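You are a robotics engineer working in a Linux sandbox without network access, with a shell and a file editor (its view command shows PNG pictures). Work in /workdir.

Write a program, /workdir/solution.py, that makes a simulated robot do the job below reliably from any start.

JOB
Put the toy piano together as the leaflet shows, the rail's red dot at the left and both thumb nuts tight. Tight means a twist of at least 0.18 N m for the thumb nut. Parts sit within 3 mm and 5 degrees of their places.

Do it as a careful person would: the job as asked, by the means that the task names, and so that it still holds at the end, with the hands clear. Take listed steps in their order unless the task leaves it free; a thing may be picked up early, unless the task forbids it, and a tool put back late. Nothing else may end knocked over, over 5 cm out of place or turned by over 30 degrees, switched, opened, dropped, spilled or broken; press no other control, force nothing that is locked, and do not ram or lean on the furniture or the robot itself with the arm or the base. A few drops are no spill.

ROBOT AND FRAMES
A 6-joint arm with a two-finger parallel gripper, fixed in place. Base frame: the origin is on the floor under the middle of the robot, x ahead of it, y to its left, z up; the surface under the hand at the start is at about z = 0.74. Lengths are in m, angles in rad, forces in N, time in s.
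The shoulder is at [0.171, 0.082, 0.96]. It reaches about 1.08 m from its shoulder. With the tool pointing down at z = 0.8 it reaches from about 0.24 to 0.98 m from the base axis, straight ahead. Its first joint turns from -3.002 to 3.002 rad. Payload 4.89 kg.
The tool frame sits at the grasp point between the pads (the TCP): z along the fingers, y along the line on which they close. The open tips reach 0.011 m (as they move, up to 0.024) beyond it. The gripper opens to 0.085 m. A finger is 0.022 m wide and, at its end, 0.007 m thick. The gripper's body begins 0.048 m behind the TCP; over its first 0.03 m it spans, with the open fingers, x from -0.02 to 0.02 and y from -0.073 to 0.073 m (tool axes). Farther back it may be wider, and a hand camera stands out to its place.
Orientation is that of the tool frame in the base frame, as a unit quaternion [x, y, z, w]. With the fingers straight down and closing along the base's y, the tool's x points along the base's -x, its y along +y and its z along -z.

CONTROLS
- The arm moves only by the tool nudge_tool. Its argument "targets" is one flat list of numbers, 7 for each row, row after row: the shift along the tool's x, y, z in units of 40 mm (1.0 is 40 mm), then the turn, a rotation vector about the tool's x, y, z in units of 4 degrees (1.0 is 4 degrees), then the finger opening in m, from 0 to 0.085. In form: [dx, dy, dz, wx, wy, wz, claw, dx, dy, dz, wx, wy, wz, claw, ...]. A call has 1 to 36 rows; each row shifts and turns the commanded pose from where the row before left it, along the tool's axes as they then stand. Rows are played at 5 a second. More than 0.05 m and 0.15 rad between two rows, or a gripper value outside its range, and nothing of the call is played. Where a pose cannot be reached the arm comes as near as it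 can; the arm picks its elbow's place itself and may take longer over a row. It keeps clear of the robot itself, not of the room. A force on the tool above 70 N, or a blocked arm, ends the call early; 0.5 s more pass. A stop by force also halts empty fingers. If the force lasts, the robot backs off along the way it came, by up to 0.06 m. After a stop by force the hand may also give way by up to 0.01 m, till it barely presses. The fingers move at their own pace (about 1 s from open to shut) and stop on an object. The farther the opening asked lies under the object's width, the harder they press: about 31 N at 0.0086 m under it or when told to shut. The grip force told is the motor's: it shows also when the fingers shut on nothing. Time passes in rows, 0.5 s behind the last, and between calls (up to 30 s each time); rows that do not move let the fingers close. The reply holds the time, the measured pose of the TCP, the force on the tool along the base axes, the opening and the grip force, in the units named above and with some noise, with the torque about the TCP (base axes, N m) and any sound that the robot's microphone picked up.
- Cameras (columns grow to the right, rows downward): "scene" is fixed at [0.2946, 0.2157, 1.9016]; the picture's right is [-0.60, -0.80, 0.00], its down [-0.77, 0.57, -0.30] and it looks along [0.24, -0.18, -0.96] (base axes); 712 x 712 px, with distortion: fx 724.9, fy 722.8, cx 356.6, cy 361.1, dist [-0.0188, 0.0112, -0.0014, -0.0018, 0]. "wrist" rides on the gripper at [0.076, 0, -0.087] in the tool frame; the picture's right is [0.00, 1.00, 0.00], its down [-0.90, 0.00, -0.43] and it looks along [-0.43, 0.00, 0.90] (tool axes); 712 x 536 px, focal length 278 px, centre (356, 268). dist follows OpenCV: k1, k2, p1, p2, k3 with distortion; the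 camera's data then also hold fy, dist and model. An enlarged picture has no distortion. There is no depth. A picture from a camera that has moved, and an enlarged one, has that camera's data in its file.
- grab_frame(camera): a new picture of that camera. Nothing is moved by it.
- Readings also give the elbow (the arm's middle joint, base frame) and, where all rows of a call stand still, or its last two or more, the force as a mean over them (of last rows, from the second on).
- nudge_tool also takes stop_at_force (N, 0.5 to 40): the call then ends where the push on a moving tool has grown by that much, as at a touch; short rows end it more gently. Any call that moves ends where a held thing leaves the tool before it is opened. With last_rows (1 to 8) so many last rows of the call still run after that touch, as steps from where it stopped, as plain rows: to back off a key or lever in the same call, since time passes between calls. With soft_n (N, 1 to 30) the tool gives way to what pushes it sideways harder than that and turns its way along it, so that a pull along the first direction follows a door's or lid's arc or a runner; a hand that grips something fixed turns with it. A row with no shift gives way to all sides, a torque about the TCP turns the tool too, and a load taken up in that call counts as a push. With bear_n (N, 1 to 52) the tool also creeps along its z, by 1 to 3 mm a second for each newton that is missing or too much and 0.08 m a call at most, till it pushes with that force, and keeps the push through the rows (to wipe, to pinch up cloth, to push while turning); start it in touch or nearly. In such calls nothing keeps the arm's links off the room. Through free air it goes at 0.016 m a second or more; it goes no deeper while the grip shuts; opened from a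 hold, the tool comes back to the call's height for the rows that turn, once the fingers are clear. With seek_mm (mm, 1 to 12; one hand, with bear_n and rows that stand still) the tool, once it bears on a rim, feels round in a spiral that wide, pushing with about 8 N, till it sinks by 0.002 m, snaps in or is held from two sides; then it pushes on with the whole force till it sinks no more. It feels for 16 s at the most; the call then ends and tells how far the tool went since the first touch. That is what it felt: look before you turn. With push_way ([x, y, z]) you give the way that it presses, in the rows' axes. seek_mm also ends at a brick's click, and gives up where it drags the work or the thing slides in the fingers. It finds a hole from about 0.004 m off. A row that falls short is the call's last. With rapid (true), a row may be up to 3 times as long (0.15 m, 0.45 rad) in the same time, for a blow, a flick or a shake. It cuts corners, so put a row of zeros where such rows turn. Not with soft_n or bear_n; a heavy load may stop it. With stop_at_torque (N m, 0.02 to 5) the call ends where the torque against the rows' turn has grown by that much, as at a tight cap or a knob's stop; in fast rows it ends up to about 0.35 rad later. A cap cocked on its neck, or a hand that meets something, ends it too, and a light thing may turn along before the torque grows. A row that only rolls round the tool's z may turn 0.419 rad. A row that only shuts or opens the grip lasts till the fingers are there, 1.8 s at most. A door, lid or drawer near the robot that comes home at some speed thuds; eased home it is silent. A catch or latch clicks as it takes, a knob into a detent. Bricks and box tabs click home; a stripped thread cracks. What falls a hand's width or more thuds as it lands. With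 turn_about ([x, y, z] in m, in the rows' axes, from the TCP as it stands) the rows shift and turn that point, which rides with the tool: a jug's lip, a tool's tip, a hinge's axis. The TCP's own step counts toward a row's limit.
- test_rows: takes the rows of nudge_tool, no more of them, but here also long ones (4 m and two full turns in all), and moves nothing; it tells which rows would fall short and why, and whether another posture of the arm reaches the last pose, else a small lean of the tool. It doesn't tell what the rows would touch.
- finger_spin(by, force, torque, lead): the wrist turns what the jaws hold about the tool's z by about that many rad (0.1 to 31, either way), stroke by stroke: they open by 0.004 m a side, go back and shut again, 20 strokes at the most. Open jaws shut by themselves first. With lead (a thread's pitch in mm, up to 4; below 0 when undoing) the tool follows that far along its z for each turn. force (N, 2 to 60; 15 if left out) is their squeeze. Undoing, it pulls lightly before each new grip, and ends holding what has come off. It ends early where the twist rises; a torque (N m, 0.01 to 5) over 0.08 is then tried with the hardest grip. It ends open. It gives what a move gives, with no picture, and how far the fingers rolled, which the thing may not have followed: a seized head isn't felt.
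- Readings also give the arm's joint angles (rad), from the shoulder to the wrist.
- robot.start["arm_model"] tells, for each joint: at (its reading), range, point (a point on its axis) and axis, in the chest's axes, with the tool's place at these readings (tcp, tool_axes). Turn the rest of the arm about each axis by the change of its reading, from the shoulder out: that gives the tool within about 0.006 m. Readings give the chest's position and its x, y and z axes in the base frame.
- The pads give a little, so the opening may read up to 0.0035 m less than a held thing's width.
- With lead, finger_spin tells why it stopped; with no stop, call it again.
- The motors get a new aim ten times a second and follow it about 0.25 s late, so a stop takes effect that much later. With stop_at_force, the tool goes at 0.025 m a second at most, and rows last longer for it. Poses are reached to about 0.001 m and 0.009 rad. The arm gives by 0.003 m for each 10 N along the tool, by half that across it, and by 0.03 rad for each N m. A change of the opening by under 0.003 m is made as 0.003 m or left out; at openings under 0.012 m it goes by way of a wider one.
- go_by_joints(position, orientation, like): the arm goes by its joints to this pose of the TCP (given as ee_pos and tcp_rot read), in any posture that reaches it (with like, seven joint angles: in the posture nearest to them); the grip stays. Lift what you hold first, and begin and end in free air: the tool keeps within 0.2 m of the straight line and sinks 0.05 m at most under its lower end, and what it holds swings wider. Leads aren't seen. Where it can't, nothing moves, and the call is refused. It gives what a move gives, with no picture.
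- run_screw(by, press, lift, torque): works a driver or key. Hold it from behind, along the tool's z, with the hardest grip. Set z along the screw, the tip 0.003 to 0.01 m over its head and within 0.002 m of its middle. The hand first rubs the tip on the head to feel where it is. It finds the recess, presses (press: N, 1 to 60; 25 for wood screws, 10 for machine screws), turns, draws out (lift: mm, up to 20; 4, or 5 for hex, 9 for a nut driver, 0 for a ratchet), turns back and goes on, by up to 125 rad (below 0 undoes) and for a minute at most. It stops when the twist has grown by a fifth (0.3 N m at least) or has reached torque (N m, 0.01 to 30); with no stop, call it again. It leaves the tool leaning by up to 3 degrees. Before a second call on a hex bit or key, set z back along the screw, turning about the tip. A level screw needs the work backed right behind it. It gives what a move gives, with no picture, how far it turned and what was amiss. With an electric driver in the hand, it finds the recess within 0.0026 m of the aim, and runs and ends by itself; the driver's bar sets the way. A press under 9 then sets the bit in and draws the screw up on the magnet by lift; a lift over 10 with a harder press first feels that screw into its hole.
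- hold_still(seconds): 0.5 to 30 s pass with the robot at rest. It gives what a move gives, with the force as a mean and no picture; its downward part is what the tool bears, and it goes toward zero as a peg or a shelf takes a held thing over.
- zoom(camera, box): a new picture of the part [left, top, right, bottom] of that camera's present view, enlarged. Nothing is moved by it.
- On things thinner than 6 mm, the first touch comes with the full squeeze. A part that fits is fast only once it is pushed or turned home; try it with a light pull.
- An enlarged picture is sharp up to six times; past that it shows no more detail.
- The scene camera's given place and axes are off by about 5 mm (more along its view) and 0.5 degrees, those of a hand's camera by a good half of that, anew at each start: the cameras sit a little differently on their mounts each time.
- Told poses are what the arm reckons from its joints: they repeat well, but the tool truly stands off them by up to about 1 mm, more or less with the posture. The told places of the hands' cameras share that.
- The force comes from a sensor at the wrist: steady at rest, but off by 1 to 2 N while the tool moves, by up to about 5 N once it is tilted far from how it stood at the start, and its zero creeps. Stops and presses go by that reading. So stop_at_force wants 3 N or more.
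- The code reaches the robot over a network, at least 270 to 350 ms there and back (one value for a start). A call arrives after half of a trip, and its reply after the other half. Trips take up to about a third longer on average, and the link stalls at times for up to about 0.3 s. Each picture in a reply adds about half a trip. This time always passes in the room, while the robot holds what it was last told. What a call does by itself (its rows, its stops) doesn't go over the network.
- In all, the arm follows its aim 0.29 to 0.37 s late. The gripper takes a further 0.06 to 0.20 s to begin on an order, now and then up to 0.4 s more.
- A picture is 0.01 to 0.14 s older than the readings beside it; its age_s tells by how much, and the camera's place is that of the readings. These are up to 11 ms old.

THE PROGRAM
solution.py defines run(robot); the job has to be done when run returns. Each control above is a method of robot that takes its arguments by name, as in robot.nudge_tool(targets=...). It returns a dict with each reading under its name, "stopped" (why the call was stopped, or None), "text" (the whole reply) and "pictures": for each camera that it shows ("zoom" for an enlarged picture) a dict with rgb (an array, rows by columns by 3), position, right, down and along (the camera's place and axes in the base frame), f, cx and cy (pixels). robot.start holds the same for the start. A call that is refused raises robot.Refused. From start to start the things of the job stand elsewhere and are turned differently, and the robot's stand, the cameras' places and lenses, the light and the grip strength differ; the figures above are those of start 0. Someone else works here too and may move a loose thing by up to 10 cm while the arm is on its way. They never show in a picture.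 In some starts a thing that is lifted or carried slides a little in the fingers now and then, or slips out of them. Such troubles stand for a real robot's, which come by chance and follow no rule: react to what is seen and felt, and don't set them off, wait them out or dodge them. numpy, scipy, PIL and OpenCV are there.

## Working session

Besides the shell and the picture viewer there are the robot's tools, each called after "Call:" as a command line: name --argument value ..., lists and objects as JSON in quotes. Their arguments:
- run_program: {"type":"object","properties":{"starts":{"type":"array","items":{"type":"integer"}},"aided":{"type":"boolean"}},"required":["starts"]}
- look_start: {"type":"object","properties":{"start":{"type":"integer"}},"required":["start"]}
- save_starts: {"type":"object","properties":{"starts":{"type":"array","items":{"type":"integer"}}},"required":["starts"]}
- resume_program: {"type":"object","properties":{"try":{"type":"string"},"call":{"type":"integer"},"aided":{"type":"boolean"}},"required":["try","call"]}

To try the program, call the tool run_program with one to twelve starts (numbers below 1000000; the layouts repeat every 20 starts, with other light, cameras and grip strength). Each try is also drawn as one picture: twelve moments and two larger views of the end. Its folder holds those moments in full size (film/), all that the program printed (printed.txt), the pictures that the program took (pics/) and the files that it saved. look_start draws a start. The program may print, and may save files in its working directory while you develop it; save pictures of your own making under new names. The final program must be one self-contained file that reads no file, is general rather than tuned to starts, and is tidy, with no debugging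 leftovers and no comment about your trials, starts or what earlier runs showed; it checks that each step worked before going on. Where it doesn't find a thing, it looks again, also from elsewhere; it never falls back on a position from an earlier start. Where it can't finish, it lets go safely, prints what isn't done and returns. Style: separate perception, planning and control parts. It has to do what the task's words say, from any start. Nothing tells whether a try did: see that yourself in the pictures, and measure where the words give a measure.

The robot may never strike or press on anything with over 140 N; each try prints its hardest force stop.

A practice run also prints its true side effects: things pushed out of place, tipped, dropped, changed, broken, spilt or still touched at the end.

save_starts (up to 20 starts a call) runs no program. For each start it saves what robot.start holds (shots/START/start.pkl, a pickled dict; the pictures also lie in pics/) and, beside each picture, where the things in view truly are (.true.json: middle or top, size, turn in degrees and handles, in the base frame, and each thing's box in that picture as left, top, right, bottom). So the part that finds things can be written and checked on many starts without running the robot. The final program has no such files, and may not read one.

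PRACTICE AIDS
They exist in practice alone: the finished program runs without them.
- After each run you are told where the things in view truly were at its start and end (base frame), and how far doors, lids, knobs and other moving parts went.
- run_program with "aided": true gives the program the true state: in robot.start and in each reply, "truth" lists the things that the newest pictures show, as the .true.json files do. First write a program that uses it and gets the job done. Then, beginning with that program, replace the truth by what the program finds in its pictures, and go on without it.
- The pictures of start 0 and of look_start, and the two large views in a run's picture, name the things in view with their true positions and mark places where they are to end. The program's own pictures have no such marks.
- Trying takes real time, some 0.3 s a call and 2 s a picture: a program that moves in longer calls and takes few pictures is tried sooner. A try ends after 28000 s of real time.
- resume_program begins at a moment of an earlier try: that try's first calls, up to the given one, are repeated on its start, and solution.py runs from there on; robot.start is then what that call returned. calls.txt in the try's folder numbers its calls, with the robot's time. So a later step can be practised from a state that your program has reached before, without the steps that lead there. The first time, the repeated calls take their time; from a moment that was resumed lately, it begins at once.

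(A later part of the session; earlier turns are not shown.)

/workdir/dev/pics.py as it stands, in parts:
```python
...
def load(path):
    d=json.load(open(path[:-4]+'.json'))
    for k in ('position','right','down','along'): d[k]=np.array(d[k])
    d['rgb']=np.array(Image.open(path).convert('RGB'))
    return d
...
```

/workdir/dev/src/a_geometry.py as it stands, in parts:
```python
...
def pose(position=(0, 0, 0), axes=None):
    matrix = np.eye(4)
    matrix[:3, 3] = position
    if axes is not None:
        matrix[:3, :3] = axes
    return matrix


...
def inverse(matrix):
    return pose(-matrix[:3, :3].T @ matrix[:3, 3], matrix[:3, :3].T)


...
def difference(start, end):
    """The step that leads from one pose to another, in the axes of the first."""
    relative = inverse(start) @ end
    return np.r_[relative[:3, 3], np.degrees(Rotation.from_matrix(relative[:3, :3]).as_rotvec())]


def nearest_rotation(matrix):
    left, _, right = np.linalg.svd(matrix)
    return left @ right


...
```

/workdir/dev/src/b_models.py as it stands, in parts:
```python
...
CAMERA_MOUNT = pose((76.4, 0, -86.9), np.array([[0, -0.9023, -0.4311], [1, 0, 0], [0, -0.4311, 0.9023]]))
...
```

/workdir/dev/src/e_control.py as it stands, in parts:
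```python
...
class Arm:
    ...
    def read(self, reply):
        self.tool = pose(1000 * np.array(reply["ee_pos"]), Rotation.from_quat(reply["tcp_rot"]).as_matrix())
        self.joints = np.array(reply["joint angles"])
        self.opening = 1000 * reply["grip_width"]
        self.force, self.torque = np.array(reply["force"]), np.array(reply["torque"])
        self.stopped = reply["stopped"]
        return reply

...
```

```bash
cd /workdir; cat dev/src/d_planning.py dev/src/e_control.py dev/collect.py
```

```text
# =============================================================================
# Planning: reach, clearance, routes and grips.
# =============================================================================

class Kinematics:
    """The arm's joint model, as the robot tells it."""

    MARGIN = np.array([0.1, 0.1, 0.0, 0.25, 0.1, 0.1, 0.02])

    def __init__(self, start):
        model, chest = start["arm_model"], np.array(start["chest position"])
        self.rest = np.array(model["at"])
        self.points = 1000 * (np.array(model["point"]) + chest)
        self.axes = np.array(model["axis"], float)
        self.tool = pose(1000 * (model["tcp"] + chest), nearest_rotation(np.array(model["tool_axes"]).T))
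        self.lowest, self.highest = np.array(model["range"]).T + [self.MARGIN, -self.MARGIN]

    def forward(self, joints):
        """The tool's pose and every joint's point and axis."""
        turns = Rotation.from_rotvec(self.axes * (joints - self.rest)[:, None]).as_matrix()
        chain, points, axes = np.eye(4), [], []
        for point, axis, rotation in zip(self.points, self.axes, turns):
            points.append(carry(chain, point))
            axes.append(chain[:3, :3] @ axis)
            chain = chain @ pose(point - rotation @ point, rotation)
        return chain @ self.tool, np.array(points), np.array(axes)

    def bearing(self, position):
        return heading(position - self.points[0])

    def solve(self, tool, near=None):
        """Joint angles for a tool pose, or None. With near, the wrist's roll stays on that side of its stops."""
        joints = self.rest.copy() if near is None else near.copy()
        if near is None:
            swing = wrapped(self.bearing(tool[:3, 3]) - self.bearing(self.tool[:3, 3]))
            roll = heading(tool[:3, 1]) - heading(self.tool[:3, 1])
            joints[[0, 6]] += np.radians([swing, wrapped(swing - roll)])
        for _ in range(25):
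            reached, points, axes = self.forward(joints)
            twist = Rotation.from_matrix(tool[:3, :3] @ reached[:3, :3].T).as_rotvec()
            error = np.r_[(tool[:3, 3] - reached[:3, 3]) / 400, twist]
            if np.abs(error).max() < 1e-3:
                if near is None:
                    joints[6] = np.radians(wrapped(np.degrees(joints[6])))
                return joints if ((joints >= self.lowest) & (joints <= self.highest)).all() else None
            jacobian = np.hstack([np.cross(axes, reached[:3, 3] - points) / 400, axes]).T
            change = jacobian.T @ np.linalg.solve(jacobian @ jacobian.T + 1e-3 * np.eye(6), error)
            joints += change / max(1, np.abs(change).max() / 0.5)
        return None

    def wrist(self, joints):
        """Points along the wrist's links."""
        points = self.forward(joints)[1]
        over_tool = points[6] + 100 * unit(points[6] - self.forward(joints)[0][:3, 3])
        chain = [points[4] + 150 * unit(points[3] - points[4]), points[4], points[5], over_tool]
        return np.vstack([np.linspace(a, b, 4) for a, b in zip(chain, chain[1:])])


def gap(first, second, enough):
    """The distance between two bodies, negative where they overlap; at most enough."""
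    least = enough
    for one, other in ((first, second), (second, first)):
        points = carry(inverse(other.pose) @ one.pose, one.shape.points)
        points = points[((points > other.shape.low - least) & (points < other.shape.high + least)).all(axis=1)]
        if len(points):
            least = min(least, other.shape.distance(points).min())
    return least


def clearance(body, obstacles, enough):
    least = enough
    for obstacle in obstacles:
        if np.linalg.norm(body.middle - obstacle.middle) < body.shape.radius + obstacle.shape.radius + enough:
            least = min(least, gap(body, obstacle, enough))
    return least


def between(start, end, count):
    """Poses on the straight way from start, which is left out, to end."""
    twist = difference(start, end)[3:]
    return [pose(start[:3, 3] + t * (end[:3, 3] - start[:3, 3]), (start @ step(np.r_[0, 0, 0, t * twist]))[:3, :3])
            for t in np.arange(1, count + 1) / count]


def raised(tool, height):
    return shift(z=height) @ tool


def hanging(position, facing, lean=0.0):
    """The tool pointing down, its camera looking toward the heading facing; lean swings the fingers that way."""
    return pose(position) @ turn(Z, facing) @ turn(Y, 180 - lean)


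class Router:
    """Finds the lowest way up, across and down that the joints allow and that keeps clear of things."""

    ROOM = 10.0
    WRIST_RADIUS = 62.0

    def __init__(self, kinematics):
        self.kinematics = kinematics

    def room(self, tool, opening, obstacles, load=None, enough=ROOM):
        """Clearance of the hand and of its load: a body whose pose is in the tool's axes."""
        least = clearance(hand_at(tool, opening), obstacles, enough)
        if load is not None:
            least = min(least, clearance(Body(load.kind, tool @ load.pose, load.shape), obstacles, enough))
        return least

    def wrist_clear(self, joints, obstacles):
        points = self.kinematics.wrist(joints)
        return all(obstacle.distance(points).min() > self.WRIST_RADIUS for obstacle in obstacles)

    def reaches(self, tool, obstacles):
        joints = self.kinematics.solve(tool)
        return joints is not None and self.wrist_clear(joints, obstacles)

    def across(self, start, end, roll):
        """Poses from start to end, the wrist rolling evenly by about roll degrees."""
        bearing = self.kinematics.bearing
        swing = wrapped(bearing(end[:3, 3]) - bearing(start[:3, 3]))
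        unturned = pose(end[:3, 3], (turn(Z, roll - swing) @ end)[:3, :3])
        size = difference(start, unturned)
        count = int(max(np.linalg.norm(size[:3]) / 15, np.linalg.norm(size[3:]) / 5, abs(swing - roll) / 5)) + 1
        poses = []
        for k, tool in enumerate(between(start, unturned, count), 1):
            yaw = wrapped(bearing(tool[:3, 3]) - bearing(start[:3, 3])) - roll * k / count
            poses.append(pose(tool[:3, 3], (turn(Z, yaw) @ tool)[:3, :3]))
        return poses

    def route(self, start, joints, end, opening, obstacles, load=None):
        """Legs (lists of poses) from start to end, or None."""
        goal = self.kinematics.solve(end)
        if goal is None:
            return None
        roll = np.degrees(goal[6] - joints[6])
        low = min(start[2, 3], end[2, 3])
        for level in low + np.array([0, 15, 30, 45, 65, 90, 120, 160, 210, 270]):
            top_start, top_end = (raised(tool, max(0, level - tool[2, 3])) for tool in (start, end))
            crossing = self.across(top_start, top_end, roll)
            if any(self.room(tool, opening, obstacles, load) < self.ROOM for tool in crossing[:-1]):
                continue
            legs = [between(start, top_start, 8), crossing, between(top_end, end, 8)]
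            if self.followable(legs, joints, obstacles):
                return legs
        return None

    def followable(self, legs, joints, obstacles):
        joints = np.clip(joints, self.kinematics.lowest, self.kinematics.highest)
        for tool in itertools.chain(legs[0][-1:], legs[1][1::2], legs[2][-1:]):
            joints = self.kinematics.solve(tool, joints)
            if joints is None or not self.wrist_clear(joints, obstacles):
                return False
        return True


# =============================================================================
# Control: the arm, the fingers and the hand's camera.
# =============================================================================

class Arm:
    """Plays poses as rows of nudge_tool and keeps the latest readings."""

    ROW_SHIFT, ROW_TURN, CALL_ROWS = 46.0, 8.0, 36

    def __init__(self, robot):
        self.robot = robot
        self.claw = FULL_OPENING
        self.read(robot.start)

    def read(self, reply):
        self.tool = pose(1000 * np.array(reply["ee_pos"]), Rotation.from_quat(reply["tcp_rot"]).as_matrix())
        self.joints = np.array(reply["joint angles"])
        self.opening = 1000 * reply["grip_width"]
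        self.force, self.torque = np.array(reply["force"]), np.array(reply["torque"])
        self.stopped = reply["stopped"]
        return reply

    def play(self, poses, claws=None, **options):
        """One row for each pose. Tells whether all rows ran."""
        claws = [self.claw] * len(poses) if claws is None else claws
        rows = [np.r_[difference(a, b) / (40, 40, 40, 4, 4, 4), claw / 1000]
                for a, b, claw in zip([self.tool] + poses, poses, claws)]
        self.claw = claws[-1]
        for first in range(0, len(rows), self.CALL_ROWS):
            targets = np.ravel(rows[first:first + self.CALL_ROWS]).tolist()
            self.read(self.robot.nudge_tool(targets=targets, **options))
            if self.stopped:
                return False
        return True

    def paced(self, start, leg, pace):
        """Rows along a leg that speed up and slow down, at up to pace times the longest row."""
        poses = [start] + leg
        steps = np.array([difference(a, b) for a, b in zip(poses, leg)])
        effort = np.maximum(np.linalg.norm(steps[:, :3], axis=1) / self.ROW_SHIFT,
                            np.linalg.norm(steps[:, 3:], axis=1) / self.ROW_TURN) / pace
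        done = np.r_[0, np.cumsum(effort + 1e-9)]
        if done[-1] < 1e-3:
            return []
        for count in itertools.count(1):
            speeds = np.minimum(1, 0.35 * np.minimum(np.arange(count) + 1, count - np.arange(count)))
            if speeds.sum() >= done[-1]:
                break
        places = np.interp(np.cumsum(speeds) / speeds.sum() * done[-1], done, np.arange(len(done)))
        indices = np.minimum(places.astype(int), len(leg) - 1)
        return [poses[k] @ step((place - k) * steps[k]) for k, place in zip(indices, places)]

    def travel(self, legs, pace=1.0):
        rows, start = [], self.tool
        for leg in legs:
            rows += self.paced(start, leg, pace)
            start = leg[-1]
        return self.play(rows or [start])

    def move(self, target, pace=1.0):
        return self.travel([between(self.tool, target, 8)], pace)

    def settle(self, target, tolerance):
        """Corrects the pose until the TCP reads within tolerance of the target, four times at most."""
        for _ in range(4):
            error = difference(self.tool, target)
            if np.linalg.norm(error[:3]) < tolerance and np.linalg.norm(error[3:]) < tolerance:
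                return True
            if not self.move(target):
                return False
        return True

    def feel(self, target, force, stride):
        """Goes straight to the target in short rows. Tells whether it got there without meeting that force."""
        size = difference(self.tool, target)
        count = int(max(np.linalg.norm(size[:3]) / stride, np.linalg.norm(size[3:]) / 2)) + 1
        return self.play(between(self.tool, target, count), stop_at_force=force)

    def grip(self, opening):
        self.play([self.tool], [opening])

    def photograph(self, camera, region=None):
        if region is None:
            return self.robot.grab_frame(camera=camera)["pictures"][camera]
        return self.robot.zoom(camera=camera, box=[int(edge) for edge in region])["pictures"]["zoom"]

def run(robot):
    arm=Arm(robot); kin=Kinematics(robot.start); router=Router(kin)
    t=[t for t in robot.start['truth'] if 'case' in t['name']]
    if not t:
        arm.move(raised(arm.tool,100)); t=[t for t in robot.grab_frame(camera='wrist')['truth'] if 'case' in t['name']]
    t=t[0]; C=shift(t['centre'][0]*1000,t['centre'][1]*1000,749)@turn(Z,t['yaw']); face=t['yaw']+90
    case=Body('case',C)
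    def go(T):
        legs=router.route(arm.tool,arm.joints,T,85,[case])
        if legs is None: print('NO ROUTE',T[:3,3]); return False
        arm.travel(legs); e=difference(arm.tool,T)
        if np.abs(e).max()>2.5 or arm.stopped: print('off',e.round(1),arm.stopped)
        return True
    def camera_at(p,facing,lean):
        R=hanging((0,0,0),facing,lean); return pose(carry(C,p)-carry(R,CAMERA_MOUNT[:3,3]))@R
    def zoom(P):
        q=carry(inverse(arm.tool@CAMERA_MOUNT),P); u=q[:,:2]/q[:,2:]*278+[356,268]
        lo=np.maximum(u.min(0)-10,0); hi=np.minimum(u.max(0)+10,[712,536]); c=(lo+hi)/2; w=min(712,max((hi-lo)[0],(hi-lo)[1]*712/536,119)); s=np.array([w,w*536/712])
        lo=np.clip(c-s/2,0,[712,536]-s); arm.photograph('wrist',np.r_[lo,lo+s])
    go(hanging((480,-150,1230),-17,-20)); arm.photograph('wrist'); arm.photograph('scene')
    for p,f,l in (((0,-90,300),0,0),((-90,-60,290),-65,0),((0,-210,230),0,25),((90,-60,290),65,0),((0,0,300),0,-22)):
        if go(camera_at(p,face+f,l)): zoom(case.corners)
    for y,xs in ((-40,(-440,-220,0,220,440)),(-230,(440,220,0,-220,-440))):
        for x in xs:
            for lean in (0,12,24):
                if router.reaches(camera_at((x,y,330),face,lean),[case]): break
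            if go(camera_at((x,y,330),face,lean)): arm.photograph('wrist')
```

```bash
cd /workdir; ls runs; ls runs/007_start100 runs/007_start100/pics | head -60; cat dev/pics.py dev/mont.py; cat runs/007_start100/pics/002*.json | head -50; cat shots/0/pics/*scene*.true.json | head -c 1500
```

```text
002_start0
003_start0
004_start0
005_start0
006_start0
007_start100
007_start101
007_start102
007_start103
007_start104
007_start105
007_start106
007_start107
007_start108
007_start109
runs/007_start100:
calls.txt
film
film.png
pics
printed.txt
solution.py

runs/007_start100/pics:
000_scene.json
000_scene.png
000_wrist.json
000_wrist.png
002_wrist.json
002_wrist.png
003_scene.json
003_scene.png
005_zoom.json
005_zoom.png
008_zoom.json
008_zoom.png
010_zoom.json
010_zoom.png
013_zoom.json
013_zoom.png
015_zoom.json
015_zoom.png
018_wrist.json
018_wrist.png
020_wrist.json
020_wrist.png
023_wrist.json
023_wrist.png
025_wrist.json
025_wrist.png
028_wrist.json
028_wrist.png
030_wrist.json
030_wrist.png
033_wrist.json
033_wrist.png
035_wrist.json
035_wrist.png
038_wrist.json
038_wrist.png
040_wrist.json
040_wrist.png
import json, numpy as np
from PIL import Image
def load(path):
    d=json.load(open(path[:-4]+'.json'))
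    for k in ('position','right','down','along'): d[k]=np.array(d[k])
    d['rgb']=np.array(Image.open(path).convert('RGB'))
    return d
def ray(p,u,rot=False):
    u=np.array(u,float)
    if rot: u=np.array([p['rgb'].shape[1]-1,p['rgb'].shape[0]-1])-u
    d=p['along']+p['right']*(u[0]+.5-p['cx'])/p['f']+p['down']*(u[1]+.5-p['cy'])/p['f']
    return p['position'],d/np.linalg.norm(d)
def tri(rays):
    A=np.zeros((3,3));b=np.zeros(3)
    for o,d in rays:
        M=np.eye(3)-np.outer(d,d);A+=M;b+=M@o
    X=np.linalg.solve(A,b)
    return X,max(np.linalg.norm(np.cross(X-o,d)) for o,d in rays)
def onz(r,z):
    o,d=r; return o+d*(z-o[2])/d[2]
import sys
from PIL import Image, ImageDraw
import glob,os
# usage: mont.py out cols [rot] [scale=..] files...
a=sys.argv[1:]
out=a.pop(0); cols=int(a.pop(0)); rot=False; sc=1.0
if a[0]=='rot': rot=True; a.pop(0)
if a[0].startswith('s='): sc=float(a.pop(0)[2:])
ims=[]
for f in a:
    im=Image.open(f).convert('RGB')
    if rot: im=im.rotate(180)
    if sc!=1: im=im.resize((int(im.width*sc),int(im.height*sc)),Image.LANCZOS)
    ImageDraw.Draw(im).text((3,3),os.path.basename(f)[:-4],fill=(255,0,255)); ims.append(im)
w=max(i.width for i in ims);h=max(i.height for i in ims)
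m=Image.new('RGB',(w*cols,h*((len(ims)+cols-1)//cols)))
for k,i in enumerate(ims): m.paste(i,((k%cols)*w,(k//cols)*h))
m.save(out)
{"position": [0.4387, -0.1379, 1.3375], "right": [0.2907, 0.9568, -0.0018], "down": [0.9522, -0.2892, 0.0983], "along": [0.0935, -0.0303, -0.9951], "f": 278.0, "cx": 356.0, "cy": 268.0, "age_s": 0.106}{"time_s": 0.0, "things": [{"name": "toy piano case", "centre": [0.629, 0.025, 0.819], "size": [0.246, 0.208, 0.14], "yaw": -90.0, "tilt": 0, "foot_top_z": [0.749, 0.889], "box": [219, 242, 424, 452]}, {"name": "right-notched piano key", "centre": [0.565, -0.194, 0.757], "size": [0.022, 0.12, 0.017], "yaw": -88.0, "tilt": 0, "foot_top_z": [0.749, 0.766], "box": [426, 287, 484, 347]}, {"name": "twin-notched piano key", "centre": [0.563, 0.19, 0.757], "size": [0.022, 0.12, 0.017], "yaw": -92.0, "tilt": 0, "foot_top_z": [0.749, 0.766], "box": [245, 417, 295, 485]}, {"name": "left-notched piano key", "centre": [0.562, 0.348, 0.757], "size": [0.022, 0.12, 0.017], "yaw": -88.0, "tilt": 0, "foot_top_z": [0.749, 0.766], "box": [158, 475, 213, 545]}, {"name": "right-notched piano key", "centre": [0.563, 0.243, 0.757], "size": [0.022, 0.12, 0.017], "yaw": -92.0, "tilt": 0, "foot_top_z": [0.749, 0.766], "box": [214, 436, 267, 505]}, {"name": "twin-notched piano key", "centre": [0.566, -0.3, 0.757], "size": [0.022, 0.12, 0.017], "yaw": -88.0, "tilt": 0, "foot_top_z": [0.749, 0.766], "box": [476, 254, 532, 312]}, {"name": "twin-notched piano key", "centre": [0.562, 0.296, 0.757], "size": [0.022, 0.12, 0.017], "yaw": -92.0, "tilt": 0, "foot_top_z": [0.749, 0.766], "box": [189, 456, 239, 526]}, {"name": "left-notched piano key", "centre": [0.565, -0.141, 0.757], "size": [0.022, 0.12, 0.017], "yaw": -88.0, "tilt": 0, "foot_top_z": [0.749, 0.766], "box": [405, 303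, 459, 365]}, {"name": "plain
```

```bash
cd /workdir; mkdir -p /tmp/v; python3 dev/mont.py /tmp/v/a.png 3 s=0.75 runs/007_start108/pics/002_wrist.png runs/007_start108/pics/*zoom.png; python3 dev/mont.py /tmp/v/b.png 5 rot s=0.55 $(ls runs/007_start108/pics/*_wrist.png | tail -10)
```

```text
(no output)
```

View /tmp/v/a.png

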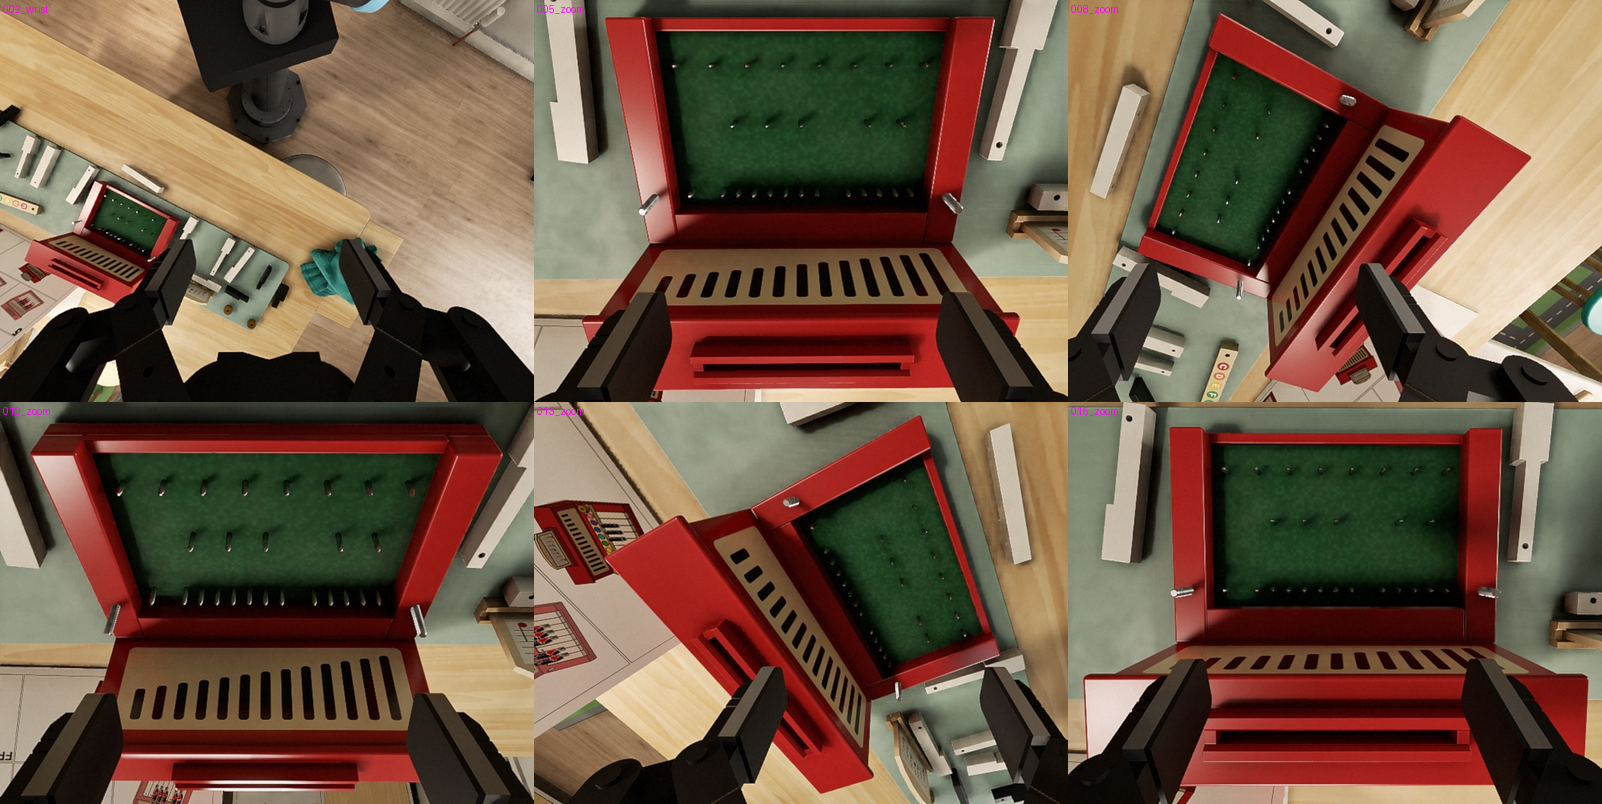

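View /tmp/v/b.png

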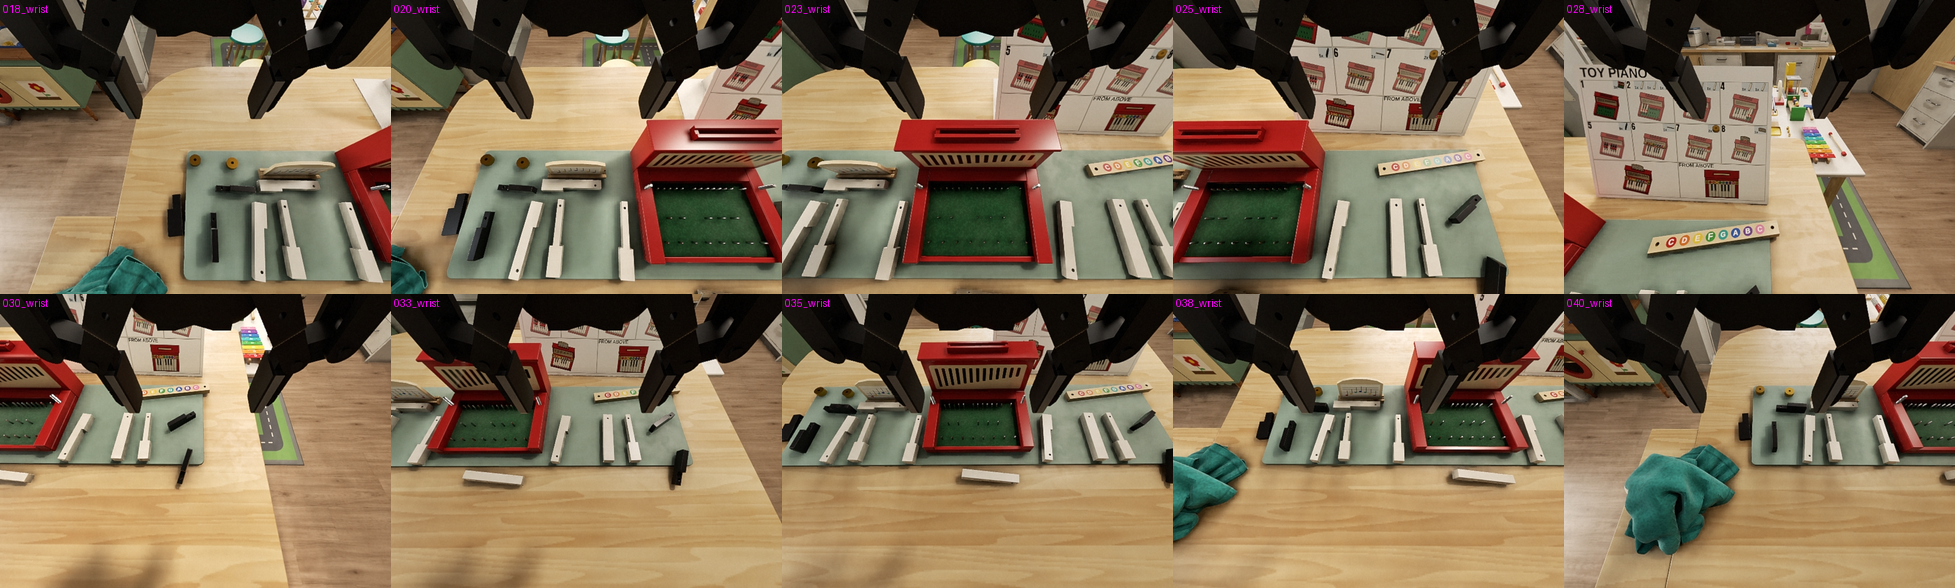

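```bash
cd /workdir; python3 dev/mont.py /tmp/v/a.png 5 s=0.55 runs/007_start10*/pics/002_wrist.png;  python3 dev/mont.py /tmp/v/b.png 5 s=0.5 $(for k in $(seq 10 19); do ls shots/$k/pics/*scene.png; done)
```

```text
(no output)
```

View /tmp/v/a.png

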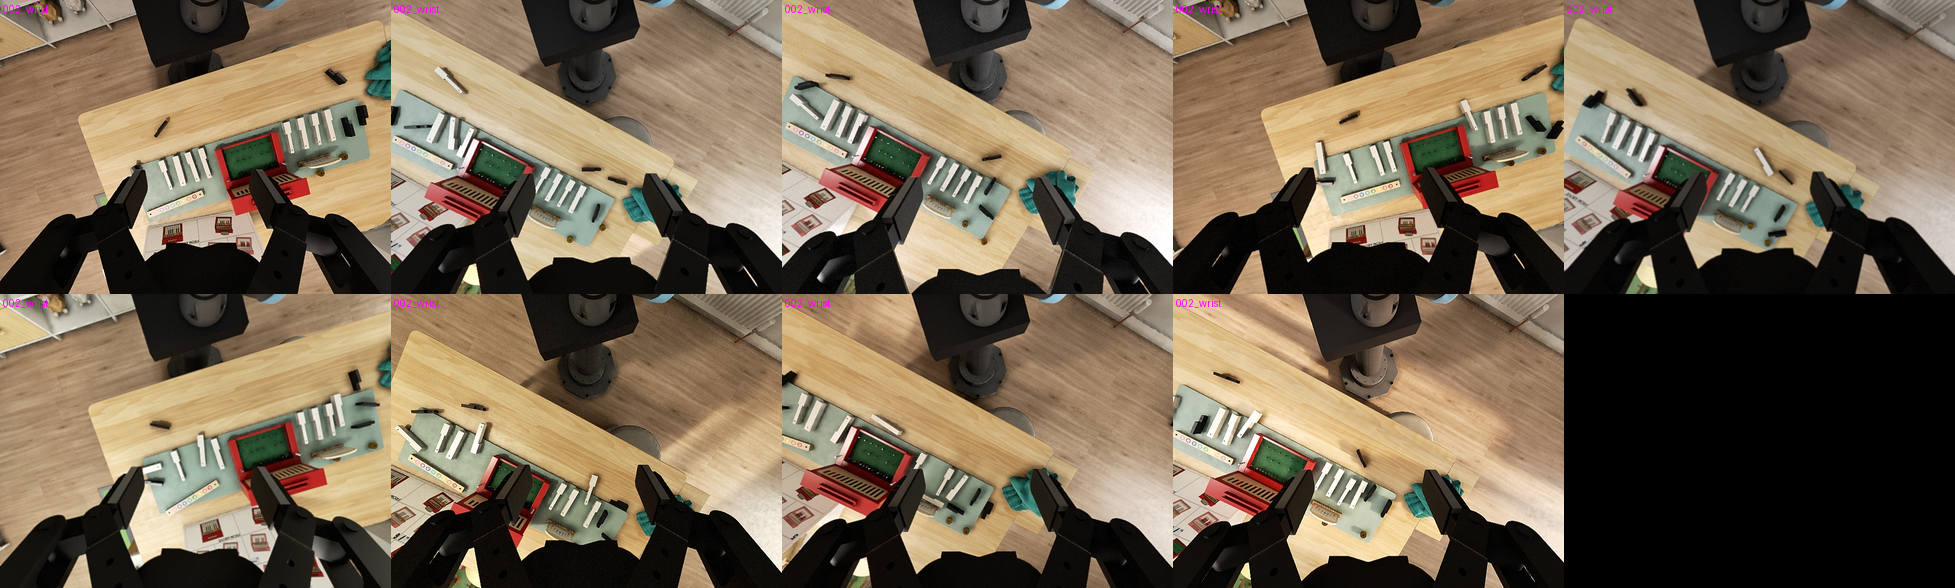

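View /tmp/v/b.png

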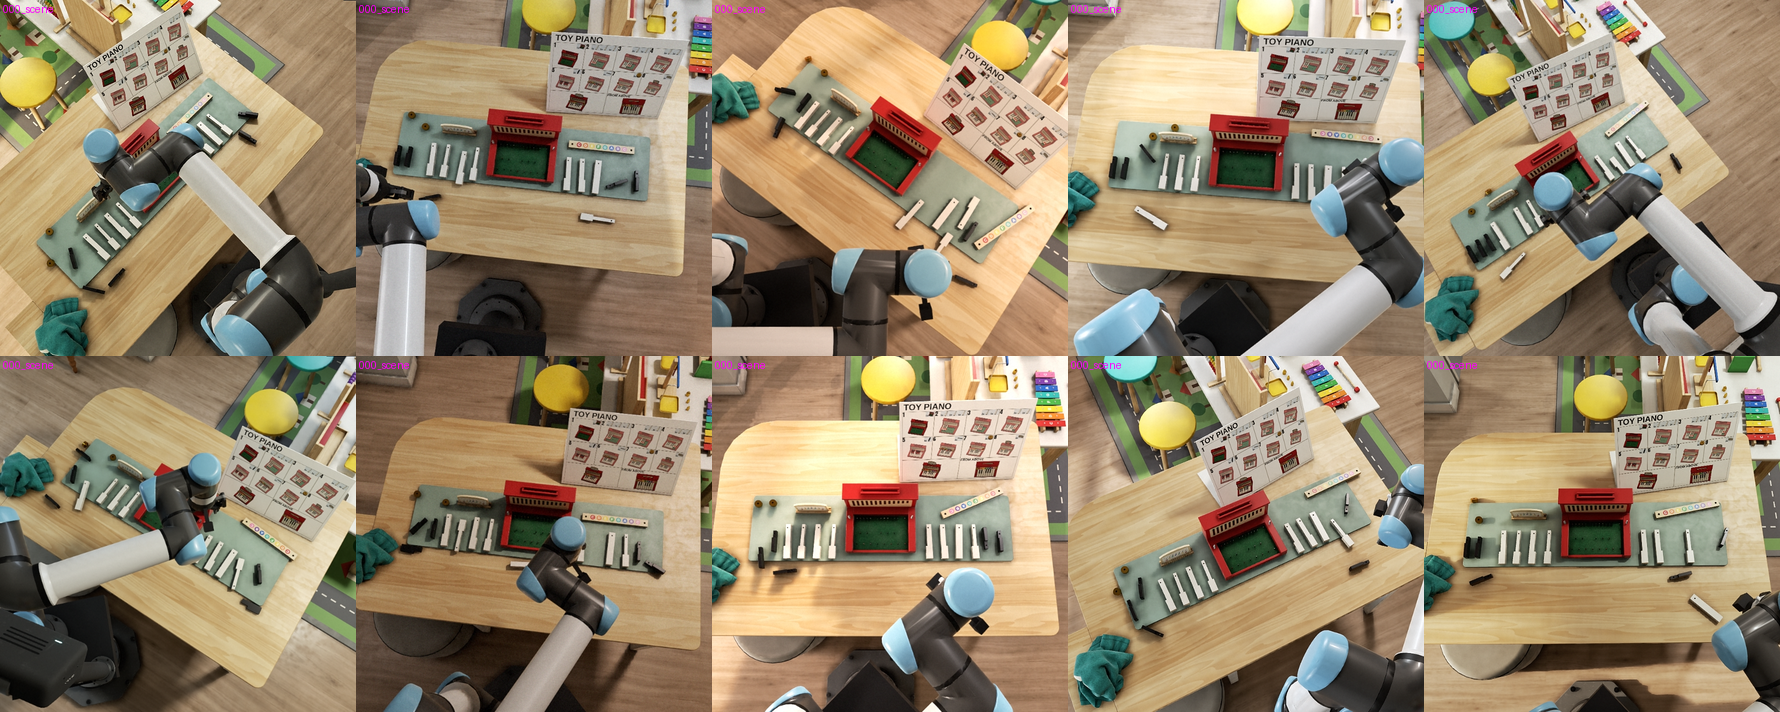

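```bash
cd /workdir; cat > /tmp/mount.py <<'E'
import pickle,numpy as np,sys
exec(open('dev/src/a_geometry.py').read()+open('dev/src/b_models.py').read())
for k in range(20):
    s=pickle.load(open(f'shots/{k}/start.pkl','rb'))
    p=s['pictures']['wrist']
    T=pose(1000*np.array(s['ee_pos']),Rotation.from_quat(s['tcp_rot']).as_matrix())
    C=pose(1000*np.array(p['position']),nearest_rotation(np.c_[p['right'],p['down'],p['along']]))
    print(k,difference(CAMERA_MOUNT,inverse(T)@C).round(2),p['f'],p['cx'],p['cy'],p['rgb'].shape,[x for x in p if x not in('rgb','position','right','down','along','f','cx','cy')],s['ee_pos'],s['grip_width'])
E
python3 /tmp/mount.py; ls runs/007_start10{4,5,6,7}/pics/*.png | xargs -n1 basename | tr '\n' ' '; cat runs/007_start105/printed.txt | head
```

```text
0 [ 0.5   0.   -0.    0.    0.    0.01] 278.0 356.0 268.0 (536, 712, 3) ['age_s'] [0.5062, -0.3745, 1.0491] 0.0851
1 [ 0.05  0.36  0.17  0.05 -0.05  0.05] 278.0 356.0 268.0 (536, 712, 3) ['age_s'] [0.029, -0.5272, 1.1001] 0.0851
2 [ 0.45  0.04 -0.09  0.04  0.02 -0.04] 278.0 356.0 268.0 (536, 712, 3) ['age_s'] [0.3174, -0.3059, 1.0928] 0.0851
3 [-0.05  0.63  0.47  0.13 -0.06 -0.03] 278.0 356.0 268.0 (536, 712, 3) ['age_s'] [0.5228, 0.2976, 1.0489] 0.0852
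4 [-0.6   0.4   0.08  0.06  0.03  0.03] 278.0 356.0 268.0 (536, 712, 3) ['age_s'] [0.3161, -0.3423, 1.1264] 0.0852
5 [ 0.17 -0.23 -0.22 -0.   -0.09  0.06] 278.0 356.0 268.0 (536, 712, 3) ['age_s'] [0.3548, 0.2773, 1.0328] 0.0853
6 [ 0.55  0.59  0.17  0.03 -0.08  0.01] 278.0 356.0 268.0 (536, 712, 3) ['age_s'] [-0.1411, -0.763, 1.044] 0.0851
7 [-0.6   0.09  0.27  0.13  0.05 -0.04] 278.0 356.0 268.0 (536, 712, 3) ['age_s'] [0.2939, -0.54, 1.0835] 0.0851
8 [-0.6  -0.05 -0.36 -0.01  0.04  0.01] 278.0 356.0 268.0 (536, 712, 3) ['age_s'] [0.0812, -0.5912, 1.0727] 0.0853
9 [-0.7  -0.36 -0.17  0.04 -0.07 -0.02] 278.0 356.0 268.0 (536, 712, 3) ['age_s'] [0.4091, -0.3974, 1.1083] 0.0853
10 [-0.4  -0.36 -0.17 -0.05 -0.05  0.  ] 278.0 356.0 268.0 (536, 712, 3) ['age_s'] [0.5541, 0.0826, 1.1076] 0.0851
11 [ 0.3   0.09 -0.12  0.02 -0.07 -0.01] 278.0 356.0 268.0 (536, 712, 3) ['age_s'] [0.5449, 0.2482, 1.0381] 0.0852
12 [ 0.5   0.18  0.31  0.07  0.   -0.06] 278.0 356.0 268.0 (536, 712, 3) ['age_s'] [0.1012, -0.5221, 1.0576] 0.085
13 [ 0.55  0.36 -0.05  0.08 -0.01  0.11] 278.0 356.0 268.0 (536, 712, 3) ['age_s'] [0.1325, -0.602, 1.0815] 0.0852
14 [ 0.6   0.05  0.13  0.14  0.06 -0.04] 278.0 356.0 268.0 (536, 712, 3) ['age_s'] [0.4355, 0.1813, 1.0703] 0.0853
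15 [ 0.   -0.49 -0.13  0.05  0.07 -0.08] 278.0 356.0 268.0 (536, 712, 3) ['age_s'] [0.2883, -0.5773, 1.084] 0.0851
16 [ 0.   -0.23 -0.44  0.06  0.04 -0.  ] 278.0 356.0 268.0 (536, 712, 3) ['age_s'] [0.3154, -0.4027, 1.0525] 0.0853
17 [ 0.3  -0.58  0.06 -0.01  0.08  0.1 ] 278.0 356.0 268.0 (536, 712, 3) ['age_s'] [0.1562, -0.4786, 1.0955] 0.0851
18 [ 0.75  0.45 -0.01  0.04  0.06 -0.02] 278.0 356.0 268.0 (536, 712, 3) ['age_s'] [0.1193, -0.5508, 1.0646] 0.0851
19 [ 0.6  -0.31 -0.04  0.08  0.03  0.06] 278.0 356.0 268.0 (536, 712, 3) ['age_s'] [0.043, -0.5741, 1.0623] 0.0852
000_scene.png 000_wrist.png 002_wrist.png 003_scene.png 005_zoom.png 008_zoom.png 010_zoom.png 013_zoom.png 015_zoom.png 018_wrist.png 020_wrist.png 023_wrist.png 025_wrist.png 028_wrist.png 030_wrist.png 033_wrist.png 035_wrist.png 038_wrist.png 040_wrist.png 000_scene.png 000_wrist.png 002_wrist.png 003_scene.png 005_zoom.png 008_zoom.png 010_zoom.png 013_zoom.png 015_zoom.png 018_wrist.png 020_wrist.png 023_wrist.png 025_wrist.png 028_wrist.png 030_wrist.png 033_wrist.png 035_wrist.png 038_wrist.png 040_wrist.png 000_scene.png 000_wrist.png 003_wrist.png 004_scene.png 006_zoom.png 009_zoom.png 011_zoom.png 014_zoom.png 016_zoom.png 019_wrist.png 021_wrist.png 024_wrist.png 026_wrist.png 029_wrist.png 031_wrist.png 034_wrist.png 036_wrist.png 039_wrist.png 041_wrist.png 000_scene.png 000_wrist.png 002_wrist.png 003_scene.png 005_zoom.png 008_zoom.png 010_zoom.png 013_zoom.png 015_zoom.png 018_wrist.png 020_wrist.png 023_wrist.png 025_wrist.png 028_wrist.png 030_wrist.png 033_wrist.png 035_wrist.png 038_wrist.png 040_wrist.png 
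```

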